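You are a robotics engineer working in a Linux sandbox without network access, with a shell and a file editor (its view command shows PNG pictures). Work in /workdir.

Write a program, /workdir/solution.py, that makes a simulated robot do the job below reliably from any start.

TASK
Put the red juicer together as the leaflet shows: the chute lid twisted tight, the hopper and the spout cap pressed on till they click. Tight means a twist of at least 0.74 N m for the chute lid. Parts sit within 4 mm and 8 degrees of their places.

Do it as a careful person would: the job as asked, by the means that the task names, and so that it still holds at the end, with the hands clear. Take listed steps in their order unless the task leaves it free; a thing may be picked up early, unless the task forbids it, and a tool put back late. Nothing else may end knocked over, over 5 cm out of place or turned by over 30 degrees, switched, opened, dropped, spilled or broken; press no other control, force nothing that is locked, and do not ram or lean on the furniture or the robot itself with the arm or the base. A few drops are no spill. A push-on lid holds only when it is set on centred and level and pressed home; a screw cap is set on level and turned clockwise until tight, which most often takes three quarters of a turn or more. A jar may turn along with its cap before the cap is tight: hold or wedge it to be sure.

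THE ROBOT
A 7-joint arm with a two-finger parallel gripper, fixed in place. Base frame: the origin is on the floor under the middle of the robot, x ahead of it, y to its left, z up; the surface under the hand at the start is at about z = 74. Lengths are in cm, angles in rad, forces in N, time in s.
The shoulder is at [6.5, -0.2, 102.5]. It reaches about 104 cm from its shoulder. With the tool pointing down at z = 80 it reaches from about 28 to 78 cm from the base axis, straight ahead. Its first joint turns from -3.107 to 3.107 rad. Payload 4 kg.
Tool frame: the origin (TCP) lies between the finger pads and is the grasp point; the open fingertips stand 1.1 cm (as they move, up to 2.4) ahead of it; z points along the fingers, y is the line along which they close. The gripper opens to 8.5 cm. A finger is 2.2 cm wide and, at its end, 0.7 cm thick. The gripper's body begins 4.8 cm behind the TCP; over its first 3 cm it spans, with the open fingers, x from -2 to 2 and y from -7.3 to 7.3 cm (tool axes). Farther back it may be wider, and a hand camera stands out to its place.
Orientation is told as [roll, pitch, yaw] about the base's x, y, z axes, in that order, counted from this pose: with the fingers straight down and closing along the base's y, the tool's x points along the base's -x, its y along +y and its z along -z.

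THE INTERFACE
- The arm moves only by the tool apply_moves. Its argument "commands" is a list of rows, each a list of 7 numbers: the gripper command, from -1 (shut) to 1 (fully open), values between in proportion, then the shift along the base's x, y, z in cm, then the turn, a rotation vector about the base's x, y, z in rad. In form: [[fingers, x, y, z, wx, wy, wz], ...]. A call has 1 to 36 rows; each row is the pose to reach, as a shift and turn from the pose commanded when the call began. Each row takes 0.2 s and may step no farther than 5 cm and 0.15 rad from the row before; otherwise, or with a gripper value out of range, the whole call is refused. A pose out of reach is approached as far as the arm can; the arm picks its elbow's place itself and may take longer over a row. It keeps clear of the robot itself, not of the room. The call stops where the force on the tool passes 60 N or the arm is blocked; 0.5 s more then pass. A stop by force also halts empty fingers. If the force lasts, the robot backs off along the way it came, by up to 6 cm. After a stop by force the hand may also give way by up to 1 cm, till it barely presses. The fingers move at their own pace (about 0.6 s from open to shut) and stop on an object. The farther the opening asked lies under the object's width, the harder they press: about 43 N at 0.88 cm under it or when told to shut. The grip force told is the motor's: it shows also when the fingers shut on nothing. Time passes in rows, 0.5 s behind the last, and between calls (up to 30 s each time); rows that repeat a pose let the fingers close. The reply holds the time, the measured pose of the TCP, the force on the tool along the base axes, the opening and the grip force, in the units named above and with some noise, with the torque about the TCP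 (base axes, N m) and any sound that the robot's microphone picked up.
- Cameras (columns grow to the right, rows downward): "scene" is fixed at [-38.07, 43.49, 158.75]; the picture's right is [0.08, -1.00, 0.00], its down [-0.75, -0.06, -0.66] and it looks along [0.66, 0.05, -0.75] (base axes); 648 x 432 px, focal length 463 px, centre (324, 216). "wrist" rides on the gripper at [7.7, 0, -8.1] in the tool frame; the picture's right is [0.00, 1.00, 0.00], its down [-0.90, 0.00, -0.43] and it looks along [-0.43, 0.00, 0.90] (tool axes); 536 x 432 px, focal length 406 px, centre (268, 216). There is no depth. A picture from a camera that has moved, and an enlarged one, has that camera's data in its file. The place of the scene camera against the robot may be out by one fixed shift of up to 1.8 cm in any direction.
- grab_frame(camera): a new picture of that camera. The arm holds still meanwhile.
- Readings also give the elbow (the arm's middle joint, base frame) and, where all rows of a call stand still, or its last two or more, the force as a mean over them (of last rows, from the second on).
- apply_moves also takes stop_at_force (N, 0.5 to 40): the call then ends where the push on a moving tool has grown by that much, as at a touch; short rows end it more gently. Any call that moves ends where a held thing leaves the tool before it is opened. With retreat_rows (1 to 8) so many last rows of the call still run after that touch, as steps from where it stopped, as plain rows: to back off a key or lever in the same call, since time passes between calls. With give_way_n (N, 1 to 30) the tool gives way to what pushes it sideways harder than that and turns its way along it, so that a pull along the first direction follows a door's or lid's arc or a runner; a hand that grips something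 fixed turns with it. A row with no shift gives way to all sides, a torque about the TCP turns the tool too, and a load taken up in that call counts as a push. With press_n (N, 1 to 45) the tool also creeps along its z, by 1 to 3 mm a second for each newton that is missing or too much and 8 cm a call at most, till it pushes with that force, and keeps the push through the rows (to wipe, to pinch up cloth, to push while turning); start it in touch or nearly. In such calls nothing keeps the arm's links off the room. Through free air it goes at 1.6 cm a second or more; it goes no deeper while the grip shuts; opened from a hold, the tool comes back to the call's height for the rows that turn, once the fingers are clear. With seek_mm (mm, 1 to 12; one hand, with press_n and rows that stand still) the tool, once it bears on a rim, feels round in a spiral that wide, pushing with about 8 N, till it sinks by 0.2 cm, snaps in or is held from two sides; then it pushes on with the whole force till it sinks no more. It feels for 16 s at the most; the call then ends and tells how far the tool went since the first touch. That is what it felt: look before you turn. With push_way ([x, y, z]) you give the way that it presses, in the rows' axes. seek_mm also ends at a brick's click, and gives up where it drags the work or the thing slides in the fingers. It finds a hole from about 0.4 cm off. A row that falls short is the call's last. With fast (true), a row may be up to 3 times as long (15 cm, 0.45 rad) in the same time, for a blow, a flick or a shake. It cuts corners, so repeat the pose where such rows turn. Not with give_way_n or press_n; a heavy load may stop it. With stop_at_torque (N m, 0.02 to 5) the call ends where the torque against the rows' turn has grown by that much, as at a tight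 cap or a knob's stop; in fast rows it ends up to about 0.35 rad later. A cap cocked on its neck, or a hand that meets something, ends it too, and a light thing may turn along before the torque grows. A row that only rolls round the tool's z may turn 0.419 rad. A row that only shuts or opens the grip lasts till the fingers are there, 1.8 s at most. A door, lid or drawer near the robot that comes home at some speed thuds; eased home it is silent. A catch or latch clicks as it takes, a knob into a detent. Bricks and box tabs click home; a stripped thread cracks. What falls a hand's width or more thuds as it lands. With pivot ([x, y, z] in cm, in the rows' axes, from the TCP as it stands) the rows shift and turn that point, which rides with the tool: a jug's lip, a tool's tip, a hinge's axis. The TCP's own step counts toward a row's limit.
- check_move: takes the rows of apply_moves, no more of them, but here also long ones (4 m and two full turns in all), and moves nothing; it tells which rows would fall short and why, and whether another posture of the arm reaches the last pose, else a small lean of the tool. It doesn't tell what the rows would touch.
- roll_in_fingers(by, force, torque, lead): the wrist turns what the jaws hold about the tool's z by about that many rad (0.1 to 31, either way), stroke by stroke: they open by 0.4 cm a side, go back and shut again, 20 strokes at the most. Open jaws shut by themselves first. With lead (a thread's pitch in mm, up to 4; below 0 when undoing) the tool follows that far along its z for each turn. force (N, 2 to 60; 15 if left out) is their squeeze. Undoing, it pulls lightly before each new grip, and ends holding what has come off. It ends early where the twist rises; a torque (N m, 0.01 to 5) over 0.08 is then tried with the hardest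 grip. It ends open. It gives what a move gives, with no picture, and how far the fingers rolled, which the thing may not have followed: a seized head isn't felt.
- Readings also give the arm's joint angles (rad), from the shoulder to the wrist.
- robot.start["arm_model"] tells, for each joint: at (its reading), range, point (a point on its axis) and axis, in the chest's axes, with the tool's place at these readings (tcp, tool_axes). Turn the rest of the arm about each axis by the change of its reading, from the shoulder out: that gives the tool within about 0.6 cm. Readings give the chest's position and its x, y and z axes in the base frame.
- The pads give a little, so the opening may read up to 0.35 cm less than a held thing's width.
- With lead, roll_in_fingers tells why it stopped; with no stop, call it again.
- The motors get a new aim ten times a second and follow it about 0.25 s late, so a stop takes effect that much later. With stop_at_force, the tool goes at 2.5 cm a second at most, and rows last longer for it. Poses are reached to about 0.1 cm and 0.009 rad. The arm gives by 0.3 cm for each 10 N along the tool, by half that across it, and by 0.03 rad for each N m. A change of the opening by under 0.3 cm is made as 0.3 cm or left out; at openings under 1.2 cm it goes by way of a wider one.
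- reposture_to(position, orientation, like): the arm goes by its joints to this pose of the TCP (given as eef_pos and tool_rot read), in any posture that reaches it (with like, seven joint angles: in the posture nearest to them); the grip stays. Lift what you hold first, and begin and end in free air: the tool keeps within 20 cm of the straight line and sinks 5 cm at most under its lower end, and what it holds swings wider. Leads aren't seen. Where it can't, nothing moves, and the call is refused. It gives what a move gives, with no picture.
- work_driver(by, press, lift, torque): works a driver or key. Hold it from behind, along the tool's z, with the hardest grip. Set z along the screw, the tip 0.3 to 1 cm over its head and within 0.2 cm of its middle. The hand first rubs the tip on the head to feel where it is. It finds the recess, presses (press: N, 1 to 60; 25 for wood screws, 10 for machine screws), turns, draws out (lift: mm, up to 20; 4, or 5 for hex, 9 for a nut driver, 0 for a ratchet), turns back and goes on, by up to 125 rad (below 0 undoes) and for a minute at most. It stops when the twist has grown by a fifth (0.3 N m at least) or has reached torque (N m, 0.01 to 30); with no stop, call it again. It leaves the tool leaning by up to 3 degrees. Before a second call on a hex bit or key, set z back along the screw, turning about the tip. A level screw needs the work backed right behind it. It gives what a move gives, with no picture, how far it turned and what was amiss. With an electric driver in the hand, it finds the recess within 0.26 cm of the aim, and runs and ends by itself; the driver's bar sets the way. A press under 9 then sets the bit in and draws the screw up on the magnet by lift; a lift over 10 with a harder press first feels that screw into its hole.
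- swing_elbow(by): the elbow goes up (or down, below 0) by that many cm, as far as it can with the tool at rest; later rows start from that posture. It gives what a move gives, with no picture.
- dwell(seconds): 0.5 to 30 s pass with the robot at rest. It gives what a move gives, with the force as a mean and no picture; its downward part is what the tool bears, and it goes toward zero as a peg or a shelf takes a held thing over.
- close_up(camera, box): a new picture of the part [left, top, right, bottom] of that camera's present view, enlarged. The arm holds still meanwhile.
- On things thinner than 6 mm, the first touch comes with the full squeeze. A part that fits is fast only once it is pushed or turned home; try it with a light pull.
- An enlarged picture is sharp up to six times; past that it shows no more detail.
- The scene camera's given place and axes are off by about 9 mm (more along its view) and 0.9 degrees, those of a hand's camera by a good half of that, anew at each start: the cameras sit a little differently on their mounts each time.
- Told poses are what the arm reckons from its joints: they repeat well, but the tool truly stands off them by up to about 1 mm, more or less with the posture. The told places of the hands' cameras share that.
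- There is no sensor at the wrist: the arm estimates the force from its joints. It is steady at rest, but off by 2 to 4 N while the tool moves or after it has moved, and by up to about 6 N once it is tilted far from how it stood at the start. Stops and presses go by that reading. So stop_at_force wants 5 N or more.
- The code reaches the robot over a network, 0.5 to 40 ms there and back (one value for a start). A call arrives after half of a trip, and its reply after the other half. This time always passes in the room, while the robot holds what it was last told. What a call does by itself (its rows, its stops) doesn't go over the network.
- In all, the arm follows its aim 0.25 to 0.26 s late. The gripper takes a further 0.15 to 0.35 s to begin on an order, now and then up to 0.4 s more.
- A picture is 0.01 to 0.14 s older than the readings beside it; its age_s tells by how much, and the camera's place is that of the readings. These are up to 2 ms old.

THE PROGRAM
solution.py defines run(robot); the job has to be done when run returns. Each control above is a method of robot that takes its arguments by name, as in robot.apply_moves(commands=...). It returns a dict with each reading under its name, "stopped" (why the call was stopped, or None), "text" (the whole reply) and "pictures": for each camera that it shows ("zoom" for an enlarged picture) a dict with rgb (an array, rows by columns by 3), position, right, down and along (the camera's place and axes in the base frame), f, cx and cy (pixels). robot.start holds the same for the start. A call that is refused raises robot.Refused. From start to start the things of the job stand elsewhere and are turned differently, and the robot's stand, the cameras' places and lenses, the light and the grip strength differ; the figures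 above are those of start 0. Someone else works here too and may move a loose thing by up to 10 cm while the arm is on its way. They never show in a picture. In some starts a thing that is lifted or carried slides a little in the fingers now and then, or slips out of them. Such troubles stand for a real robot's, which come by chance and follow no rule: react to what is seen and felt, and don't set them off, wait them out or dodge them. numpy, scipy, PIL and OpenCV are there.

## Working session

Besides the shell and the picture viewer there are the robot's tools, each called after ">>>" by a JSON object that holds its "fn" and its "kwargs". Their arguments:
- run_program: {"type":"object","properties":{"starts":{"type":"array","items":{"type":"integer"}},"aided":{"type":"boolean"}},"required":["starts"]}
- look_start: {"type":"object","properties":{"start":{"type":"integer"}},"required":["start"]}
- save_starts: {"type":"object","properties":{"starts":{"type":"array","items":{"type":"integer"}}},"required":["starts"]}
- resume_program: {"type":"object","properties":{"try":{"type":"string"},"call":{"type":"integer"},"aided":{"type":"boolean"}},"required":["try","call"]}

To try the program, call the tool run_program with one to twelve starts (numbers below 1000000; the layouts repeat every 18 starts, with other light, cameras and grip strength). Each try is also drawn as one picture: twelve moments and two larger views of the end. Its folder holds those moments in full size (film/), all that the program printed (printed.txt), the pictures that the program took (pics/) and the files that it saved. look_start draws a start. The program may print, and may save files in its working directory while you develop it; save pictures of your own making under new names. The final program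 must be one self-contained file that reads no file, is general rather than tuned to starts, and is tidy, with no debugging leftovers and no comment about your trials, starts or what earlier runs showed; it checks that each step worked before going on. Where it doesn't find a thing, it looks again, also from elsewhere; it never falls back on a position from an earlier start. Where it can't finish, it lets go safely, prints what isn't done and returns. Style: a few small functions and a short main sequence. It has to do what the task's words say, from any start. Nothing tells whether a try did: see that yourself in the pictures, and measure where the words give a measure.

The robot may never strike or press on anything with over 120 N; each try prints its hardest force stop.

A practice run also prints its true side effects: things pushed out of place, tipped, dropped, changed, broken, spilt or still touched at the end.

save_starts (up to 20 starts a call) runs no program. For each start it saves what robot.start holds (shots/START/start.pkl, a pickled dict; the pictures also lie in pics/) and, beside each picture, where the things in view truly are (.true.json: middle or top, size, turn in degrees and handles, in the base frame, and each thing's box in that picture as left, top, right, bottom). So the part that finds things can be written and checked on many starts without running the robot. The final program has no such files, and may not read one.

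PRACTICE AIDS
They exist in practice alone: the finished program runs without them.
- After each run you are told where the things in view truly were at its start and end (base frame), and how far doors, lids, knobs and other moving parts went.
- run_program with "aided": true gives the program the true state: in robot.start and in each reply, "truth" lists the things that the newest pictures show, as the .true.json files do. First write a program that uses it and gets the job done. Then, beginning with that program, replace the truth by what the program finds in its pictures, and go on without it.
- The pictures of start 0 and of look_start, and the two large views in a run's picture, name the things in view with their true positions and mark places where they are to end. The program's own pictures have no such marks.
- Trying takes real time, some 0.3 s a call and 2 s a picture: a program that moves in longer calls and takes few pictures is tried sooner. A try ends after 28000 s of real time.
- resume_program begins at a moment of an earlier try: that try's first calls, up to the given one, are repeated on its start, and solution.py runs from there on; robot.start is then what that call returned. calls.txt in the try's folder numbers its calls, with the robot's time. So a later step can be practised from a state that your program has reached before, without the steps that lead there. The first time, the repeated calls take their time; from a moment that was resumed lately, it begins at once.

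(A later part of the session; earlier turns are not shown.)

View /workdir/v.png

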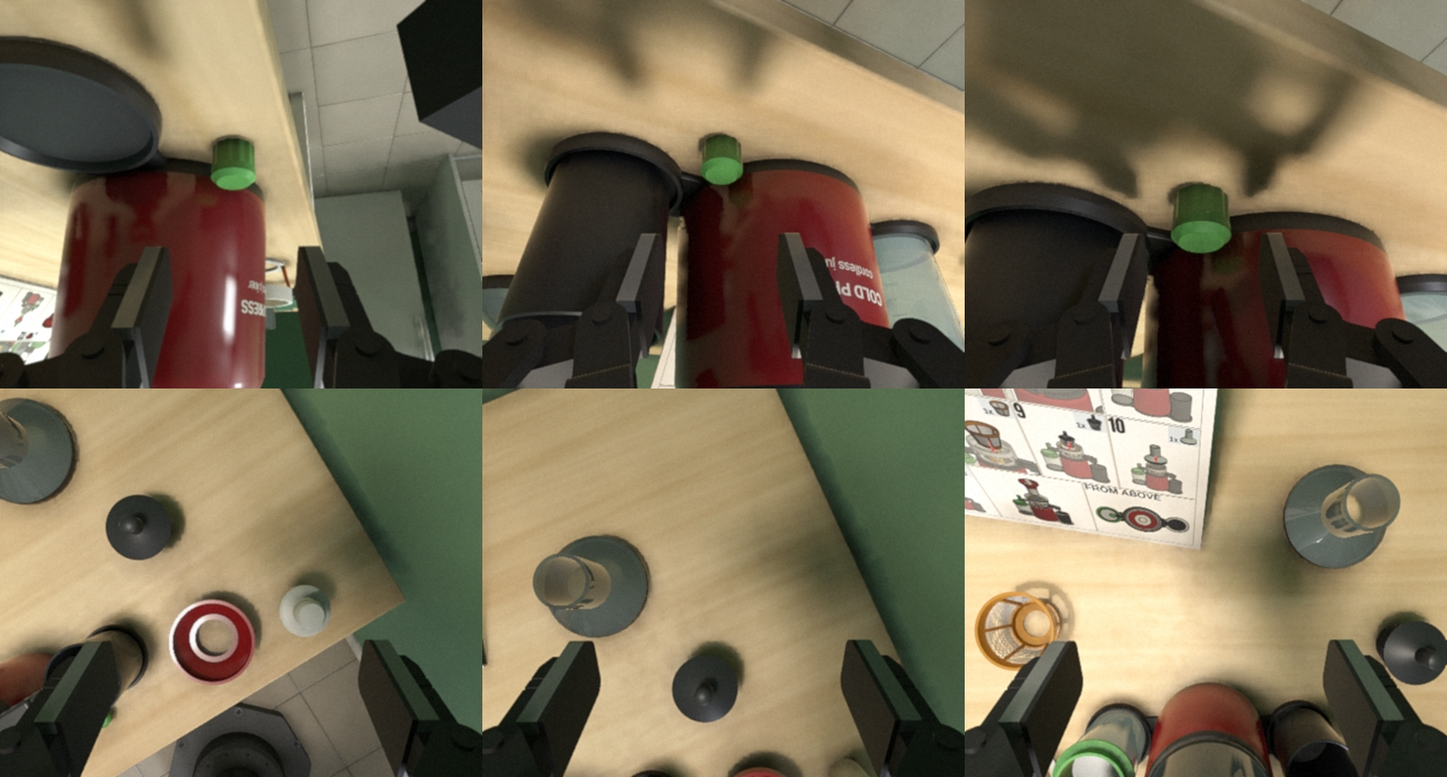

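```bash
cd /workdir && ls && cat build.sh && ls src && wc -l src/* && cat src/f_job.py
```

```text
__pycache__
ba.py
build.sh
cal.pkl
cal0.npy
cal1.py
cov.pkl
data.py
exp.py
geo.pkl
geo.py
lab.py
lib0.py
mc1.txt
meas.py
old
ortho.py
ov.py
ov2.py
ov3.py
ov4.py
p1.txt
p2.txt
pics
rel.py
rep.py
runs
rz.pkl
rz.py
rz2.py
rz3.py
rz4.py
selfcal.pkl
shots
solution.py
src
start0
sub.py
t1.py
t10.pkl
t10.py
t11.py
t12.py
t13.pkl
t13.py
t14.py
t15.py
t16.py
t17.pkl
t17.py
t18.py
t19.pkl
t19.py
t2.pkl
t2.py
t20.py
t21.py
t22.py
t23.py
t24.py
t25.py
t26.py
t2b.py
t3.py
t4.py
t5.pkl
t5.py
t6.py
t7.pkl
t7.py
t8.py
t9.py
t_bare.py
t_cov.py
t_cov2.py
t_mc.py
t_mc2.py
t_mc3.py
t_plan.py
t_plan0.py
tools.py
v.png
v.py
v2.py
v3.py
yz.py
cd /workdir/src && cat a_model.py d_shapes.py b_plan.py c_arm.py d_sight.py d_fit.py d_find.py e_eye.py f_job.py "$@" > ../solution.py
a_model.py
b_plan.py
c_arm.py
d_find.py
d_fit.py
d_shapes.py
d_sight.py
dbg.py
drop.py
e_eye.py
e_stub.py
f_job.py
liddrop.py
skip.py
tight.py
tip.py
y.py
  130 src/a_model.py
  181 src/b_plan.py
  102 src/c_arm.py
  117 src/d_find.py
   80 src/d_fit.py
   69 src/d_shapes.py
  168 src/d_sight.py
   72 src/dbg.py
   43 src/drop.py
   42 src/e_eye.py
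   44 src/e_stub.py
  360 src/f_job.py
   24 src/liddrop.py
   27 src/skip.py
   29 src/tight.py
   29 src/tip.py
   21 src/y.py
 1538 total


# ---------------------------------------------------------------- the job

CLOSE_VIEWS = ((-10, 30), (10, 30), (0, 24, 2, 0), (0, 21, 0, 0.1), (0, 24, -2, 0))  # beside it, distance, turn, pitch
ROUND_THE_BASE = ((31, 0), (31, 22), (0, 20), (-31, 20), (-31, 0), (0, 0))
IN_BETWEEN = ((-18, -8), (-40, 8), (-16, 12), (16, 32), (33, 10), (16, -6))
ALONG_THE_FRONT = ((38, -12), (20, -12), (0, 10), (-20, -12), (-42, -10))


class Job:
    """Knows where everything stands and does the steps of the leaflet."""

    def __init__(self, robot):
        self.arm = Arm(robot)
        self.eye = Eye(self.arm)
        self.at, self.fitted, self.walls = {}, [], np.zeros((0, 4))
        self.grip = None

    def posts(self, but=None):
        """What is in the way of the hand or of that part; for a toppled one, which has to swing up, the table too."""
        posts = [(*placed(pose, (x, 0, 0))[:2], radius, pose[2, 3] + height)
                 for name, pose in self.at.items() if name != but for x, radius, height in POSTS[name]]
        if but and is_toppled(self.at[but]):
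            posts.append((0, 0, 999, TABLE))
        return np.reshape(posts, (-1, 4))

    def juicer(self):
        return juicer_with(self.fitted), self.at[BASE]

    def things(self, *but):
        """The shapes and poses of the juicer so far and of the loose parts, by name."""
        loose = {name: (SHAPES[name], pose) for name, pose in self.at.items() if name not in self.fitted}
        return {name: thing for name, thing in (loose | {BASE: self.juicer()}).items() if name not in but}

    def seat(self, name):
        return self.at[STEPS[name].parent] @ frame(STEPS[name].place)

    def travel(self, goal, name=None):
        """Go to a pose over everything that stands about, empty or with a part in the hand."""
        balls = laden_balls(name, self.grip) if name else hand_balls(self.arm.opening)
        scene = self.arm.hand, goal, balls, self.posts(name), self.walls
        path = route(*scene) or route(*scene, spare=0.0)
        if path is None:
            raise Trouble("there is no free way")
        self.arm.go(path)
        self.arm.raise_elbow()
        self.arm.settle(goal)

    # Looking about.

    def aim_camera(self, target, distance, turn=0.0, pitch=0.445):
        self.arm.opening = 8.5
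        yaw = outward(target) + turn
        self.travel(viewpoint(self.eye.mount, target, distance, self.posts(), self.walls, yaw, pitch))

    def view(self, *where):
        self.aim_camera(*where)
        return self.eye.look()

    def views_round(self, spots):
        pictures = []
        for x, y in spots:
            with suppress(Trouble):
                pictures.append(self.view(placed(self.at[BASE], (x, y, 0)), 46))
        return pictures

    def find_base(self):
        """Look down at the largest red thing in the scene camera's picture; failing that, all along the table."""
        spots = [np.array([55 * np.cos(bearing), 55 * np.sin(bearing), TABLE]) for bearing in (0.8, 0.3, 1.3, -0.2)]
        scene = Picture(self.arm.robot.grab_frame(camera="scene")["pictures"]["scene"], np.eye(4))
        spots = largest_red_thing(scene) + spots
        self.arm.unfold(spots[0])
        for spot in spots:
            base = find_juicer([], [self.view(spot, 46)])
            if base is not None:
                return base
        raise Trouble("the motor base is nowhere to be seen")

    def get_bearings(self):
        """Find the base, learn from views of it how the camera truly sits on the wrist, and find the parts."""
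        for _ in range(3):
            try:
                self.at[BASE] = base = self.find_base()
                pictures = [self.view(placed(base, (x, 0, 13)), *how) for x, *how in CLOSE_VIEWS]
                overview = self.views_round(ROUND_THE_BASE)
                support, correction = calibrate(pictures + overview, base)
                if support < 0.25:
                    raise Trouble("the views of the motor base do not agree")
                self.eye.correction = correction
                self.walls = table_bounds(overview, base)
                self.take_stock(pictures + overview)
                return
            except Trouble as trouble:
                print(f"Trying again: {trouble}.")
        raise Trouble("the motor base could not be made out")

    def take_stock(self, pictures):
        """Note where the juicer and the loose parts stand; if one is in doubt, more views are added to the pictures."""
        loose = [name for name in STEPS if name not in self.fitted]
        for more in ((), IN_BETWEEN, ALONG_THE_FRONT):
            pictures += self.views_round(more)
            base = find_juicer(self.fitted, pictures, [self.at[BASE]])
            if base is not None:
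                self.at |= {name: base @ np.linalg.inv(self.at[BASE]) @ self.at[name] for name in [BASE] + self.fitted}
                found = find_parts(loose, pictures, self.juicer())
                self.at |= {name: pose for name, (_, pose) in found.items()}
                if len(found) == len(loose) and min(map(first, found.values())) > 0.33:
                    return
        if base is None:
            raise Trouble("the motor base is nowhere to be seen")

    def check_neighbours(self, name):
        """See in the last picture that the things round a part are still where they were."""
        for other, thing in self.things(name).items():
            if self.eye.has_moved(*thing, self.things(other).values(), by=1.0):
                if other != BASE:
                    del self.at[other]
                raise Trouble(f"the {other} has moved")

    def hover_over(self, name):
        self.aim_camera(self.seat(name)[:3, 3] + POSTS[name][0][2] * UP, 22, 0, 0.2)

    def verify(self, name, in_doubt=False):
        """See, from where the hand is, that a part sits in its seat; and note just how."""
        seat, under = self.seat(name), juicer_with(before(name))
        pose = self.eye.locate(name, seat, 0.5, [(under, self.at[BASE])], in_doubt)
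        if apart(pose, seat) > 0.7 or self.eye.has_moved(*self.juicer(), [(SHAPES[name], pose)]):
            raise Trouble(f"the {name} does not sit in its place")
        self.at[name] = pose

    # Taking and setting down.

    def plan(self, name, seat):
        """The grip, the turn of the part in a seat, and the height from which it goes straight down; or None."""
        posts, grasp = self.posts(name), STEPS[name].grasp
        around = np.hypot(*(posts[:, :2] - seat[:2, 3]).T) < 0.6
        rise = posts[around, 3].max(initial=TABLE) + 1.6 + SAG - seat[2, 3]
        options = grip_options(name, self.at[name], seat, rise, posts, posts[~around], self.walls)
        empty = hand_balls(grasp.width + grasp.play)
        for spare, (grip, place) in product((1.0, 0.3), options):
            take, put = self.at[name] @ grip, place @ grip
            if (route(self.arm.hand, backed(take, 9), empty, self.posts(), self.walls, spare)
                    and route(raised(take, 2), raised(put, rise), laden_balls(name, grip), posts, self.walls, spare)):
                return grip, place, rise
        return None

    def grasp(self, name, grip):
        """Look at the part from behind the grip and again from close by, go in and take hold."""
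        arm, grasp, others = self.arm, STEPS[name].grasp, self.things(name).values()
        arm.opening = min(grasp.width + grasp.play, 8.5)
        self.travel(backed(self.at[name] @ grip, 9))
        self.at[name] = self.eye.locate(name, self.at[name], 1.2, others)
        self.check_neighbours(name)
        near = backed(self.at[name] @ grip, grasp.depth + 0.8)
        arm.go([near], step=2.5)
        arm.settle(near)
        if apart(self.eye.locate(name, self.at[name], 0.3, others), self.at[name]) > 0.4:
            raise Trouble(f"the {name} has moved")
        if arm.follow([self.at[name] @ grip], step=0.5, stop_at_force=8):
            raise Trouble(f"the fingers met something at the {name}")
        arm.fingers(grasp.squeeze)
        if abs(arm.width - grasp.width) > 0.3:
            raise Trouble(f"the fingers missed the {name}")
        self.grip, arm.held = grip, arm.width

    def lower(self, name, goal):
        """Set the part into its seat; where it lands on an edge, feel round for the way in."""
        arm, drop, height = self.arm, STEPS[name].drop, self.arm.hand[2, 3] - goal[2, 3]
        shifts = [(0, 0, 0)] * 2 + [(r * np.cos(a), r * np.sin(a), 0) for r in (0.15, 0.3) for a in TURNS[::6]]
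        for shift, force in zip(shifts, [5.5] + [9] * len(shifts)):
            aim = frame(shift) @ goal
            arm.settle(raised(aim, height))
            if not arm.follow([raised(aim, drop or 0.6)], step=0.4, stop_at_force=force) and not drop:
                arm.follow([raised(aim, -0.8)], step=0.12, stop_at_force=force)
            if arm.hand[2, 3] - goal[2, 3] < drop + STEPS[name].proud + 0.5:
                return
            height = min(height, arm.hand[2, 3] - goal[2, 3] + 1.0)
            arm.go([raised(aim, height)], step=0.5)
        raise Trouble(f"the {name} does not go into its seat")

    def release(self, name):
        arm, grasp = self.arm, STEPS[name].grasp
        arm.held = 0.0
        arm.fingers(grasp.width + min(grasp.play, 1.2))
        clear = raised(arm.hand, grasp.depth + 0.5)
        arm.go([clear, backed(clear, 7)], step=1.5)

    def set_in(self, name):
        """Take one part from the table and put it into its place."""
        plan = self.plan(name, self.seat(name))
        if plan is None:
            raise Trouble(f"there is no way to take the {name}")
        grip, seat, rise = plan
        self.grasp(name, grip)
        self.arm.go([raised(self.arm.hand, 2)], step=1.0)
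        self.grip = self.eye.grip(name, self.grip)
        self.travel(raised(seat @ self.grip, rise), name)
        self.grip = self.eye.grip(name, self.grip)
        if self.eye.has_moved(*self.juicer(), [(SHAPES[name], self.arm.hand @ np.linalg.inv(self.grip))]):
            raise Trouble("the motor base has moved")
        if name == "spout cap":
            self.press_cap(seat @ self.grip)
        else:
            self.lower(name, seat @ self.grip)
        self.at[name] = seat
        self.release(name)
        if name == BOWL:
            self.hover_over(name)
        self.verify(name)

    # Making room.

    def is_hemmed_in(self, name, pose):
        """Whether a part at that pose is so near the juicer that the hand will not get at it when its turn comes."""
        later, base = copy(self), self.at[BASE]
        later.at = self.at | {other: base @ frame(place_on_base(other)) for other in before(name)} | {name: pose}
        return apart(pose, base) < 22 and later.plan(name, later.seat(name)) is None

    def free_places(self, name):
        """Poses for a part between the things that stand on the table, the roomiest first."""
        posts, size = self.posts(name), max(abs(x) + radius for x, radius, _ in POSTS[name])
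        spots = np.vstack([np.linspace(*ends, 5) for ends in combinations(posts[:, :2], 2)])
        gaps = (np.linalg.norm(spots[:, None] - posts[:, :2], axis=-1) - posts[:, 2]).min(1) - size
        return [frame((*spots[i], TABLE), yaw=heading(self.at[name])) for i in np.argsort(-gaps)[:12] if gaps[i] > 1.5]

    def move_aside(self, name):
        """Carry a part to a free place, if there is a way."""
        plans = (self.plan(name, place) for place in self.free_places(name) if not self.is_hemmed_in(name, place))
        plan = next(filter(None, plans), None)
        if plan:
            try:
                self.grasp(name, plan[0])
                self.arm.go([raised(self.arm.hand, 2)], step=1.0)
                self.at[name] = plan[1]
            finally:
                self.let_go(name)
            self.at[name] = self.eye.locate(name, self.at[name], 0.5, self.things(name).values())

    def make_room(self, name):
        """Before this part is fitted, move those after it out of the way."""
        for other, (_, pose) in self.things(name, BASE).items():
            if self.is_hemmed_in(other, pose):
                self.move_aside(other)

    # Making fast.

    def press_cap(self, goal):
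        """Press the cap home, leaning toward the bowl's middle so that the light bowl does not tip."""
        arm, inward = self.arm, self.at[BOWL][:3, 0]
        arm.go([raised(goal, 1.6)])
        arm.settle(raised(goal, 1.6))
        arm.go([raised(goal, 0.3)], step=0.2)
        rest, start = arm.force, arm.hand[:3, 3]
        for push in np.r_[np.zeros(4), np.arange(1, 19, 0.8)]:
            load, moved = arm.force - rest, arm.hand[:3, 3] - start
            lacking = min(5 + 0.6 * push, 12) + load @ inward
            lean = np.clip(0.05 * lacking, -0.05, 0.15)
            sink = np.clip(0.05 * (push - load[2]), 0, 0.12) * (lacking < 3)
            arm.send([np.r_[lean * inward - sink * UP, 0, 0, 0]] * 2)
            if arm.clicked:
                return
            if moved[2] < -0.8 or moved @ inward > 0.9:
                break
        raise Trouble("the spout cap did not click")

    def twist_lid(self):
        """Take the chute from straight above and turn it clockwise till the lid is at its stop."""
        arm, name = self.arm, "chute lid"
        for _ in range(3):
            lid = self.at[name]
            self.grasp(name, grip_pose(STEPS[name].grasp, outward(lid[:3, 3]) + 1.2 - heading(lid)))
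            arm.held = 0.0
            turn, firm, peak = 0.0, 0.0, 0.0
            while turn < 2.7 and firm < 1.0 and peak < 1.05:
                step = 0.05 if peak > 0.4 else 0.14
                arm.send([[0, 0, -0.15 * step * (peak < 0.6), 0, 0, -step]])
                turn, firm, peak = turn + step, firm + step * (peak > 0.55), max(peak, arm.twist)
            arm.send([[0, 0, 0, 0, 0, share * (0.07 + 0.03 * arm.twist)] for share in (0.5, 1)])
            self.release(name)
            if peak > 0.8:
                self.verify(name)
                return
        raise Trouble("the chute lid did not get tight")

    def press_hopper(self):
        """Press the hopper home with both fingertips on the ledge round its hole."""
        arm, place = self.arm, self.at["feed hopper"][:3, 3]
        ledge = frame(place) @ grip_pose(Grasp(1.8, 0, 4.7, 0), outward(place))
        arm.opening = 4.7
        self.travel(raised(ledge, 6))
        arm.follow([raised(ledge, -1)], step=0.3, stop_at_force=6)
        for force in (15, 27, 35):
            if not arm.clicked:
                arm.send([np.zeros(6)] * 8, press_n=force, push_way=[0, 0, -1])
        arm.go([raised(ledge, 10)], step=1.5)
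        if not arm.clicked:
            raise Trouble("the feed hopper did not click")
        self.verify("feed hopper")

    # A step, with another try after a mishap.

    def let_go(self, name):
        """Put a part that is still held back where it stood, and take the hand clear."""
        arm = self.arm
        if arm.held and not arm.lost_hold():
            home = self.at[name] @ self.grip
            with suppress(Trouble):
                self.travel(raised(home, 2.5), name)
            if not arm.lost_hold():
                arm.follow([raised(arm.hand, home[2, 3] - 0.5 - arm.hand[2, 3])], step=0.3, stop_at_force=6)
        self.release(name)
        if arm.is_contorted():
            arm.unfold(self.at[BASE][:3, 3])

    def find_again(self, name):
        """Look round anew; returns whether the part is in its seat."""
        pictures = self.views_round(ROUND_THE_BASE)
        self.at.pop(name, None)
        self.take_stock(pictures)
        if name == "spout cap":
            self.hover_over(BOWL)
            self.verify(BOWL)
        if name not in self.at:
            self.hover_over(name)
            with suppress(Trouble):
                self.verify(name, in_doubt=True)
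                return name != "spout cap" or self.arm.clicked
            self.at[name] = find_toppled(name, pictures, self.things().values())
        return False

    def fit(self, name):
        """Do one step of the leaflet."""
        self.arm.clicked = False
        for attempt in range(5):
            try:
                if not ((attempt or name not in self.at) and self.find_again(name)):
                    self.make_room(name)
                    self.set_in(name)
                if name == "chute lid":
                    self.twist_lid()
                if name == "feed hopper":
                    self.press_hopper()
                self.fitted.append(name)
                return
            except Trouble as trouble:
                print(f"Trying again: {trouble}.")
                self.let_go(name)
        raise Trouble(f"the {name} could not be fitted")


def run(robot):
    job = Job(robot)
    try:
        job.get_bearings()
        for name in STEPS:
            job.fit(name)
        print("The juicer is put together.")
    except Trouble as trouble:
        print(f"Stopped: {trouble}. Not done: {', '.join(name for name in STEPS if name not in job.fitted)}.")
```

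```bash
cd /workdir && cat src/a_model.py src/d_shapes.py src/b_plan.py
```

```text
"""Put the red juicer together as its leaflet shows. Lengths in cm, angles in rad.

The parts are found by fitting their outlines to the wrist camera's pictures. Each is then taken, set in,
made fast and looked at again, in the leaflet's order. After a mishap the robot looks round and tries anew.
"""
from contextlib import suppress
from copy import copy
from dataclasses import dataclass
from functools import cache
from itertools import combinations, product
from operator import itemgetter

import cv2
import numpy as np
from scipy.ndimage import binary_opening, gaussian_filter, label, maximum_filter
from scipy.optimize import least_squares
from scipy.spatial.transform import Rotation

# ---------------------------------------------------------------- the juicer

TABLE = 74.0
BASE, BOWL = "motor base", "juicing bowl"
TOPPLED = {"juice beaker": 1.526, "pulp beaker": 1.526, "cone strainer": 1.308, "screw auger": 1.3,
           "chute lid": 1.924, "food pusher": 1.49}  # the tilt of parts that can be taken up from lying on their side


@dataclass
class Grasp:
    """How a part is held: across its axis, or by its wall where an offset is given."""
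    top: float            # height of the upper end of the contact
    depth: float          # how far the fingers reach down from there
    width: float          # opening that is read when they hold
    play: float           # how much wider they open to come near
    offset: float = 0.0   # radius of the wall
    lean: float = 0.0     # slope of the wall
    squeeze: float = 0.0  # opening asked for the hold


@dataclass
class Step:
    """Where a part goes."""
    parent: str
    place: tuple          # of its foot, in the parent's frame
    grasp: Grasp
    turns: int = 36       # in how many ways round it fits
    drop: float = 0.0     # let go this much higher, as the fingers do not fit into the bowl
    proud: float = 0.0    # stands this much higher till it is made fast


STEPS = {
    "juice beaker": Step(BASE, (-11.8, 0, 0.6), Grasp(9.5, 3.0, 7.9, 0.6)),
    "pulp beaker": Step(BASE, (11.8, 0, 0.6), Grasp(9.5, 3.0, 7.9, 0.6)),
    "froth sieve": Step("juice beaker", (0, 0, 7.9), Grasp(3.1, 1.1, 7.2, 1.3)),
    "shaft seal": Step(BASE, (0, 0, 12.5), Grasp(1.4, 1.15, 3.0, 2.0, squeeze=2.87)),
    "juicing bowl": Step(BASE, (0, 0, 12.5), Grasp(7.2, 3.0, 0.45, 2.3, offset=5.74), turns=1),
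    "spout cap": Step("juicing bowl", (-10.4, 0, 3.0), Grasp(1.8, 1.45, 2.35, 1.9)),
    "wiper cage": Step("juicing bowl", (0, 0, 1.1), Grasp(5.0, 0.9, 0.5, 2.0, offset=5.12), turns=2, drop=2.15),
    "cone strainer": Step("juicing bowl", (0, 0, 1.1), Grasp(5.6, 0.9, 0.5, 1.8, offset=4.23, lean=0.26), drop=1.4),
    "screw auger": Step(BASE, (0, 0, 14.0), Grasp(8.6, 2.1, 1.9, 2.6)),
    "chute lid": Step("juicing bowl", (0, 0, 6.3), Grasp(11.2, 3.6, 5.5, 2.1), proud=0.3),
    "feed hopper": Step("chute lid", (0, 0, 10.1), Grasp(4.4, 1.0, 0.5, 1.6, offset=4.87)),
    "food pusher": Step("feed hopper", (0, 0, -5.4), Grasp(11.0, 2.9, 3.0, 2.5)),
}

# The room that each part takes up, as upright posts: place along its x, radius, height.
POSTS = {
    BASE: [(0, 6.9, 13.3), (0, 0.7, 16.5), (-11.8, 4.3, 1.0), (11.8, 4.3, 1.0)],
    "juice beaker": [(0, 4.0, 9.5)],
    "pulp beaker": [(0, 4.0, 9.5)],
    "froth sieve": [(0, 4.35, 3.1)],
    "shaft seal": [(0, 1.6, 1.4)],
    "juicing bowl": [(0, 5.9, 7.2), (-10.4, 1.2, 4.2), (-7.5, 1.1, 2.9), (7.5, 2.0, 4.0), (10, 2.0, 4.0)],
    "spout cap": [(0, 1.25, 2.1)],
    "wiper cage": [(0, 5.35, 5.0)],
    "cone strainer": [(0, 4.45, 5.6)],
    "screw auger": [(0, 3.75, 6.0), (0, 1.0, 8.8)],
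    "chute lid": [(0, 6.3, 2.0), (0, 4.5, 3.3), (0, 2.7, 11.2)],
    "feed hopper": [(0, 5.1, 4.4)],
    "food pusher": [(0, 2.8, 7.6), (0, 1.5, 11.2)],
}


class Trouble(Exception):
    """A step did not go as it should."""


# ---------------------------------------------------------------- poses

UP = np.array([0.0, 0.0, 1.0])
FINGERS_DOWN = np.diag([-1.0, 1.0, -1.0, 1.0])
TURNS = np.arange(36) * np.pi / 18
first = itemgetter(0)


def frame(position=(0, 0, 0), roll=0.0, pitch=0.0, yaw=0.0):
    """A 4 x 4 pose from a place and turns about x, y and z; from arrays, an array of them."""
    angles = np.stack(np.broadcast_arrays(roll, pitch, yaw), -1)
    pose = np.tile(np.eye(4), np.broadcast_shapes(np.shape(position)[:-1], angles.shape[:-1]) + (1, 1))
    pose[..., :3, :3] = Rotation.from_euler("xyz", angles.reshape(-1, 3)).as_matrix().reshape(angles.shape + (3,))
    pose[..., :3, 3] = position
    return pose


def raised(pose, by):
    return frame(by * UP) @ pose


def backed(hand, by):
    return hand @ frame(-by * UP)


def placed(pose, points):
    return np.asarray(points) @ pose[:3, :3].T + pose[:3, 3]


def heading(pose):
    return np.arctan2(pose[1, 0], pose[0, 0])


def is_toppled(pose):
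    return pose[2, 2] < 0.9


def apart(pose, other):
    """How far two poses are apart, seen from above."""
    return np.linalg.norm((pose - other)[:2, 3])


def unit(vectors):
    return vectors / np.linalg.norm(vectors, axis=-1, keepdims=True)


@dataclass
class Shape:
    """What a part looks like."""
    tint: tuple           # against the table: brightness, red over green, green over blue, as logarithms
    section: list         # of the body that is turned about its axis, as (radius, height)
    more: tuple = ()      # further such bodies, each as its place along x and its section
    edges: tuple = ()     # straight ones, from end to end
    marks: tuple = ()     # red or orange points that tell which way round it stands

    def bodies(self):
        return [(0, self.section), *self.more]

    def is_grey(self):
        return max(np.abs(self.tint[1:])) < 0.16


BEAKER = [(3.58, 0.2), (4.0, 9.5), (3.75, 9.5), (3.35, 0.4), (0, 0.4), (0, 0)]
TRAY = [(4.36, 0.1), (4.33, 1.0), (4.08, 1.0), (3.85, 0.55), (0, 0.55), (0, 0)]
SHAPES = {
    BASE: Shape(None, [(7.0, 0.3), (6.85, 6.0), (6.27, 12.4), (6.12, 13.33), (5.5, 13.33), (5.3, 12.52),
                       (0.62, 12.52), (0.43, 16.5), (0, 16.5), (0, 0)],
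                more=((-11.8, TRAY), (11.8, TRAY)), marks=((0, -5.9, 12.5), (0, -6.1, 12.5))),
    "juice beaker": Shape((-0.15, -0.05, -0.03), BEAKER),
    "pulp beaker": Shape((-1.15, -0.07, -0.12), BEAKER),
    "froth sieve": Shape((-0.22, -0.17, -0.02),
                         [(4.3, 1.9), (3.5, 1.9), (3.6, 3.1), (3.3, 3.1), (2.86, 0.1), (0, 0.1), (0, 0), (3.1, 0)]),
    "shaft seal": Shape((-0.5, 0.1, 0.63), [(1.59, 0.05), (1.59, 1.39), (0.69, 1.39), (0.72, 0)]),
    "juicing bowl": Shape(
        (-0.5, -0.06, -0.04), [(5.3, 0), (5.87, 1.3), (5.9, 7.2), (5.56, 7.2), (5.54, 1.15), (1.7, 1.12), (1.68, 0.2)],
        more=((-10.4, [(1.12, 1.0), (1.2, 3.0), (0.48, 3.0), (0.38, 4.15), (0, 4.15), (0, 1.0)]),),
        edges=tuple(((x, sign * y, z), (far_x, sign * y, far_z)) for sign in (1, -1)
                    for x, far_x, y, z, far_z in ((6.3, 11.3, 1.5, 3.05, 2.65), (-6.3, -9.0, 0.88, 2.35, 2.35)))),
    "spout cap": Shape((-0.4, -0.39, 0.18), [(1.15, 0.05), (1.19, 1.8), (0.9, 2.12), (0, 2.12), (0, 0)]),
    "wiper cage": Shape((-0.2, -0.06, -0.1), [(5.35, 3.45), (5.35, 5.0), (4.94, 5.0), (4.94, 3.45)],
                        more=((0, [(4.65, 0), (4.71, 0.5), (3.79, 0.5), (3.87, 0)]),),
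                        marks=tuple((0, y, z) for y in (4.7, -4.7) for z in (1.2, 2.0, 2.8))),
    "cone strainer": Shape((-0.43, 0.16, 0.25), [(4.33, 4.83), (4.56, 5.8), (4.2, 5.8), (3.98, 4.83)],
                           more=((0, [(3.0, 0), (3.2, 1.0), (2.88, 1.0), (2.72, 0.42), (1.72, 0.42), (1.74, 0)]),)),
    "screw auger": Shape((-1.0, -0.1, -0.15), [(2.33, 0), (3.74, 5.0), (0.98, 6.35), (0.94, 8.55), (0, 8.8), (0, 0)]),
    "chute lid": Shape((-0.53, -0.09, -0.06),
                       [(6.38, 0.2), (6.43, 1.35), (2.79, 4.25), (2.8, 11.2), (2.4, 11.2), (2.4, 3.6), (5.9, 0)]),
    "feed hopper": Shape((-0.73, 0.49, -0.18),
                         [(3.06, 0), (5.0, 3.0), (5.04, 4.4), (4.68, 4.4),
                          (4.7, 3.2), (3.01, 1.6), (2.35, 1.4), (2.85, 0)]),
    "food pusher": Shape((-0.1, -0.11, -0.13),
                         [(2.22, 0.25), (2.25, 7.0), (2.8, 7.45), (1.5, 8.25),
                          (1.5, 10.85), (1.2, 11.2), (0, 11.2), (0, 0)]),
}


def before(name):
    return list(STEPS)[:list(STEPS).index(name)]


def place_on_base(name):
    return np.zeros(3) if name == BASE else place_on_base(STEPS[name].parent) + STEPS[name].place


def juicer_with(names):
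    """The shape of the base with these parts on it."""
    base = SHAPES[BASE]
    more, edges = list(base.more), []
    for name in names:
        place = place_on_base(name)
        more += [(x + place[0], [(r, z + place[2]) for r, z in section]) for x, section in SHAPES[name].bodies()]
        edges += [place + ends for ends in SHAPES[name].edges]
    return Shape(None, base.section, more, edges, () if BOWL in names else base.marks)


# ---------------------------------------------------------------- reach and clearance

SHOULDER = np.array([6.0, 0.0, 102.5])
UPPER_ARM, FOREARM, WRIST_TO_TCP = 42.1, 31.4, 30.95
SAG = 1.5  # room for a part to slide down in the fingers


def tip_ahead(width):
    """How far the fingertips stand ahead of the TCP at this opening."""
    return 2.4 - 1.3 * (width / 8.5) ** 2


def outward(point):
    """The yaw at which the hand's camera faces away from the robot, over this point."""
    return np.arctan2(*(point - SHOULDER)[1::-1]) - np.pi


def wrist_and_forearm(hands):
    """For tool poses: the wrist's place from the shoulder, and the forearm's direction with the elbow up."""
    wrist = hands[..., :3, 3] - WRIST_TO_TCP * hands[..., :3, 2] - SHOULDER
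    span = np.linalg.norm(wrist, axis=-1, keepdims=True)
    droop = np.arccos(np.clip((span ** 2 + FOREARM ** 2 - UPPER_ARM ** 2) / (2 * span * FOREARM), -1, 1))
    slope = np.arcsin(wrist[..., 2:] / span) - droop
    return wrist, np.cos(slope) * unit(wrist * [1, 1, 0]) + np.sin(slope) * UP


def elbow_ahead(hands):
    """How far the elbow stands ahead of the shoulder. Right over it, the first joints wind up."""
    wrist, forearm = wrist_and_forearm(hands)
    return ((wrist - FOREARM * forearm) * unit(wrist * [1, 1, 0])).sum(-1)


def reachable(hands, spare=1.0):
    """Whether the arm gets to these tool poses with its joints clear of their ends, by a margin from 0 to 1."""
    wrist, forearm = wrist_and_forearm(hands)
    bend = np.arccos((forearm * hands[..., :3, 2]).sum(-1))
    hinge = unit(np.cross(forearm, hands[..., :3, 2]))
    roll = np.arccos(np.clip(-(hinge * hands[..., :3, 1]).sum(-1), -1, 1))
    span, away = np.linalg.norm(wrist, axis=-1), np.linalg.norm(wrist[..., :2], axis=-1)
    margins = [(72.7 - span) / 1.2, (span - 25) / 2, (away - 15) / 2,
               (bend - 0.2) / 0.15, (2.0 - bend) / 0.08, (2.75 - roll) / 0.15]
    return np.min(margins, 0) > spare


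def hand_balls(width):
    """The hand, its camera and the wrist as balls (x, y, z, radius) in the tool frame."""
    side, tip = width / 2, tip_ahead(width)
    half = [(0.5, side + 0.4, tip - 0.7, 0.7), (-0.5, side + 0.4, tip - 0.7, 0.7),
            (0, side + 0.4, tip - 2.4, 1.2), (0, side + 1.3, tip - 5.2, 2.0),
            (0, 4.6 + side / 6, -7.0, 2.0), (6.0, 2.5, -16.0, 2.6)]
    middle = [(0, 0, -8.0, 3.2), (8.3, 0, -9.4, 2.3), (-5.3, 0, -11.5, 2.3)]
    middle += [(0, 0, -back, 4.6) for back in (13, 19, 25, 31)]
    return np.array(half + [(x, -y, z, r) for x, y, z, r in half] + middle)


def laden_balls(name, grip):
    """The balls of the hand and of the foot of the part that it holds."""
    foot = [(x + (radius - 1) * np.cos(a), (radius - 1) * np.sin(a), 1.0 - SAG)
            for x, radius, _ in POSTS[name] for a in TURNS[::3 if radius > 3 else 9]]
    foot = np.c_[placed(np.linalg.inv(grip), foot), np.ones(len(foot))]
    return np.vstack([hand_balls(STEPS[name].grasp.width), foot])


def clearance(hands, balls, posts):
    """For each tool pose: the least gap of the balls and the forearm to upright posts (x, y, radius, top)."""
    wrist, forearm = wrist_and_forearm(hands)
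    arm = (SHOULDER + wrist)[..., None, :] - np.array([[8.0], [16], [24], [32]]) * forearm[..., None, :]
    centres = np.einsum("...ij,bj->...bi", hands[..., :3, :3], balls[:, :3]) + hands[..., None, :3, 3]
    x, y, z = np.moveaxis(np.concatenate([centres, arm], -2), -1, 0)[..., None]
    beside, above = np.hypot(x - posts[:, 0], y - posts[:, 1]) - posts[:, 2], z - posts[:, 3]
    gaps = np.hypot(beside.clip(0), above.clip(0)) + np.maximum(beside, above).clip(None, 0)
    return (gaps.min(-1, initial=99) - np.r_[balls[:, 3], [5.5] * 4]).min(-1)


def coordinates(hands):
    """Place, roll, pitch and yaw of tool poses; the yaw is counted within the wrist's range."""
    angles = Rotation.from_matrix((hands @ FINGERS_DOWN)[..., :3, :3]).as_euler("xyz")
    wrist, _ = wrist_and_forearm(hands)
    bearing = np.arctan2(wrist[..., 1], wrist[..., 0])
    angles[..., 2] = bearing - (bearing - angles[..., 2]) % (2 * np.pi)
    return np.concatenate([hands[..., :3, 3], angles], -1)


def poses(coords):
    """The reverse of coordinates."""
    return frame(coords[..., :3], *np.moveaxis(coords[..., 3:], -1, 0)) @ FINGERS_DOWN


def route(start, goal, balls, posts, walls, spare=1.0):
    """Tool poses that go up, straight across and down, as low as clears everything; or None."""
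    begin, last = coordinates(start), coordinates(goal)
    share = np.linspace(0, 1, 25)
    heights = np.arange(min(begin[2], last[2]), 130, 1.0)
    options = []
    for early, late in ((0, 1), (0.4, 1), (0, 0.6), (0.8, 1), (0, 0.2), (0.4, 0.6)):
        line = begin + share[:, None] * (last - begin)
        line[:, 3:] = begin[3:] + np.clip((share - early) / (late - early), 0, 1)[:, None] * (last - begin)[3:]
        grid = np.repeat(line[:, None], len(heights), 1)
        grid[..., 2] = heights
        lowest = np.where(clearance(poses(grid), balls, posts) < 1.5, heights + 1, heights[0]).max(1)
        lowest[[0, -1]] = np.maximum(lowest[[0, -1]], line[[0, -1], 2])
        lowest = np.maximum.reduce([lowest, np.r_[0, lowest[:-1]], np.r_[lowest[1:], 0]])
        line[:, 2] = np.minimum(np.maximum.accumulate(lowest), np.maximum.accumulate(lowest[::-1])[::-1])
        hands = poses(line)
        if reachable(hands, spare)[2:].all():
            gaps = clearance(hands, balls, walls)
            squeeze = min(3.0, gaps[0], gaps[-1]) - gaps.min()
            options.append((squeeze, [*hands, goal]))
            if squeeze < 0.3:
                break
    return min(options, key=first)[1] if options else None


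def grip_pose(grasp, yaw, pitch=0.0, side=1):
    """The tool's pose in the frame of the part that it holds."""
    depth = grasp.depth - 1.1 * abs(np.sin(pitch))
    past = min(depth / np.cos(pitch), 2.4)
    contact = frame((0, side * grasp.offset, grasp.top - depth + past * np.cos(pitch)), roll=-side * grasp.lean)
    return backed(frame(yaw=yaw) @ contact @ frame(pitch=pitch) @ FINGERS_DOWN, tip_ahead(grasp.width) - past)


def rating(ways, balls, posts, walls):
    """The cost of each of several ways (pose along the way, way, 4, 4): low where there is room."""
    gap = clearance(ways, balls, posts).min(0)
    cost = 60 * (0.3 - gap).clip(0) - gap.clip(None, 2.5) - clearance(ways, balls, walls).min(0).clip(-6, 4)
    return np.where(reachable(ways).all(0) & (gap > -0.3), cost, np.inf)


def spouts_aside(grips):
    """How far aside of the wrist camera's view the bowl's spouts are, which tell how it is turned."""
    spouts = np.linalg.inv(grips) @ np.transpose([(9, 0, 3, 1), (-9, 0, 3, 1)])
    return np.where(spouts[:, 0] > 0, abs(spouts[:, 1]), 9).min(1).clip(3, 9)


def view_blocked(takes, posts):
    """How deep something stands in the wrist camera's view of a grip, from behind that grip."""
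    sight = np.linspace((8, 0, -8, 1), (2, 0, 5, 1), 6)
    return (-clearance(backed(takes, 9), sight, posts)).clip(0, 2)


def awkwardness(takes):
    """A cost for jaws that do not close level, and for a hand that lies flat."""
    return 20 * abs(takes[:, 2, 1]) + 30 * (takes[:, 2, 2] + 0.72).clip(0)


def grip_options(name, pose, seat, rise, posts, posts_at_seat, walls):
    """Pairs of a grip and the seat turned to suit it, best first."""
    step, options = STEPS[name], []
    grasp = step.grasp
    fits = (np.arange(36)[:, None] - np.arange(36)) % (36 // step.turns) == 0
    if name == BOWL:
        fits &= abs(np.cos(TURNS))[:, None] > 0.6
    steepest = 84 if is_toppled(pose) and not grasp.offset else 42
    for pitch in np.radians(np.arange(-steepest, steepest + 1, 6)):
        for side in (1, -1) if grasp.offset else (1,):
            grips = grip_pose(grasp, TURNS, pitch, side)
            take, put = pose @ grips, raised(seat, step.drop) @ grips
            balls = hand_balls(grasp.width + grasp.play)
            to_take = rating(np.array([take, backed(take, 4), backed(take, 9), raised(take, 14)]), balls, posts, walls)
            to_put = rating(np.array([put, raised(put, rise + 1), raised(backed(put, 7), 2)]),
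                            balls, posts_at_seat, walls)
            to_take += view_blocked(take, posts) + awkwardness(take) + 0.7 * (name == BOWL) * spouts_aside(grips)
            yaw_take, yaw_put = coordinates(take)[:, 5], coordinates(put)[:, 5]
            cost = (to_take + 0.15 * abs(yaw_take + 2.3))[:, None] + to_put + 0.15 * abs(yaw_put + 2.3)
            cost += 8 * abs(pitch) + 0.3 * abs(yaw_take[:, None] - yaw_put)
            options += [(cost[i, j], grips[i], TURNS[j] - TURNS[i]) for i, j in np.argwhere(fits & np.isfinite(cost))]
    return [(grip, seat @ frame(yaw=turn)) for _, grip, turn in sorted(options, key=first)[:40]]


def viewpoint(mount, target, distance, posts, walls, yaw, pitch):
    """A free tool pose, near this yaw and pitch, whose camera looks at the target from that far."""
    yaws, pitches = (grid.ravel() for grid in np.meshgrid(TURNS - np.pi, np.arange(-0.2, 1.1, 0.1)))
    hands = frame(pitch=pitches, yaw=yaw + yaws) @ FINGERS_DOWN
    hands[:, :3, 3] = target - (hands @ mount @ [0, 0, distance, 1])[:, :3]
    cost = rating(hands[None], hand_balls(8.5), posts, walls) + 2 * abs(yaws) + 6 * abs(pitches - pitch)
    cost += 0.4 * (6 - elbow_ahead(hands)).clip(0)
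    if np.isinf(cost.min()):
        raise Trouble("there is no place to look from")
    return hands[cost.argmin()]
```

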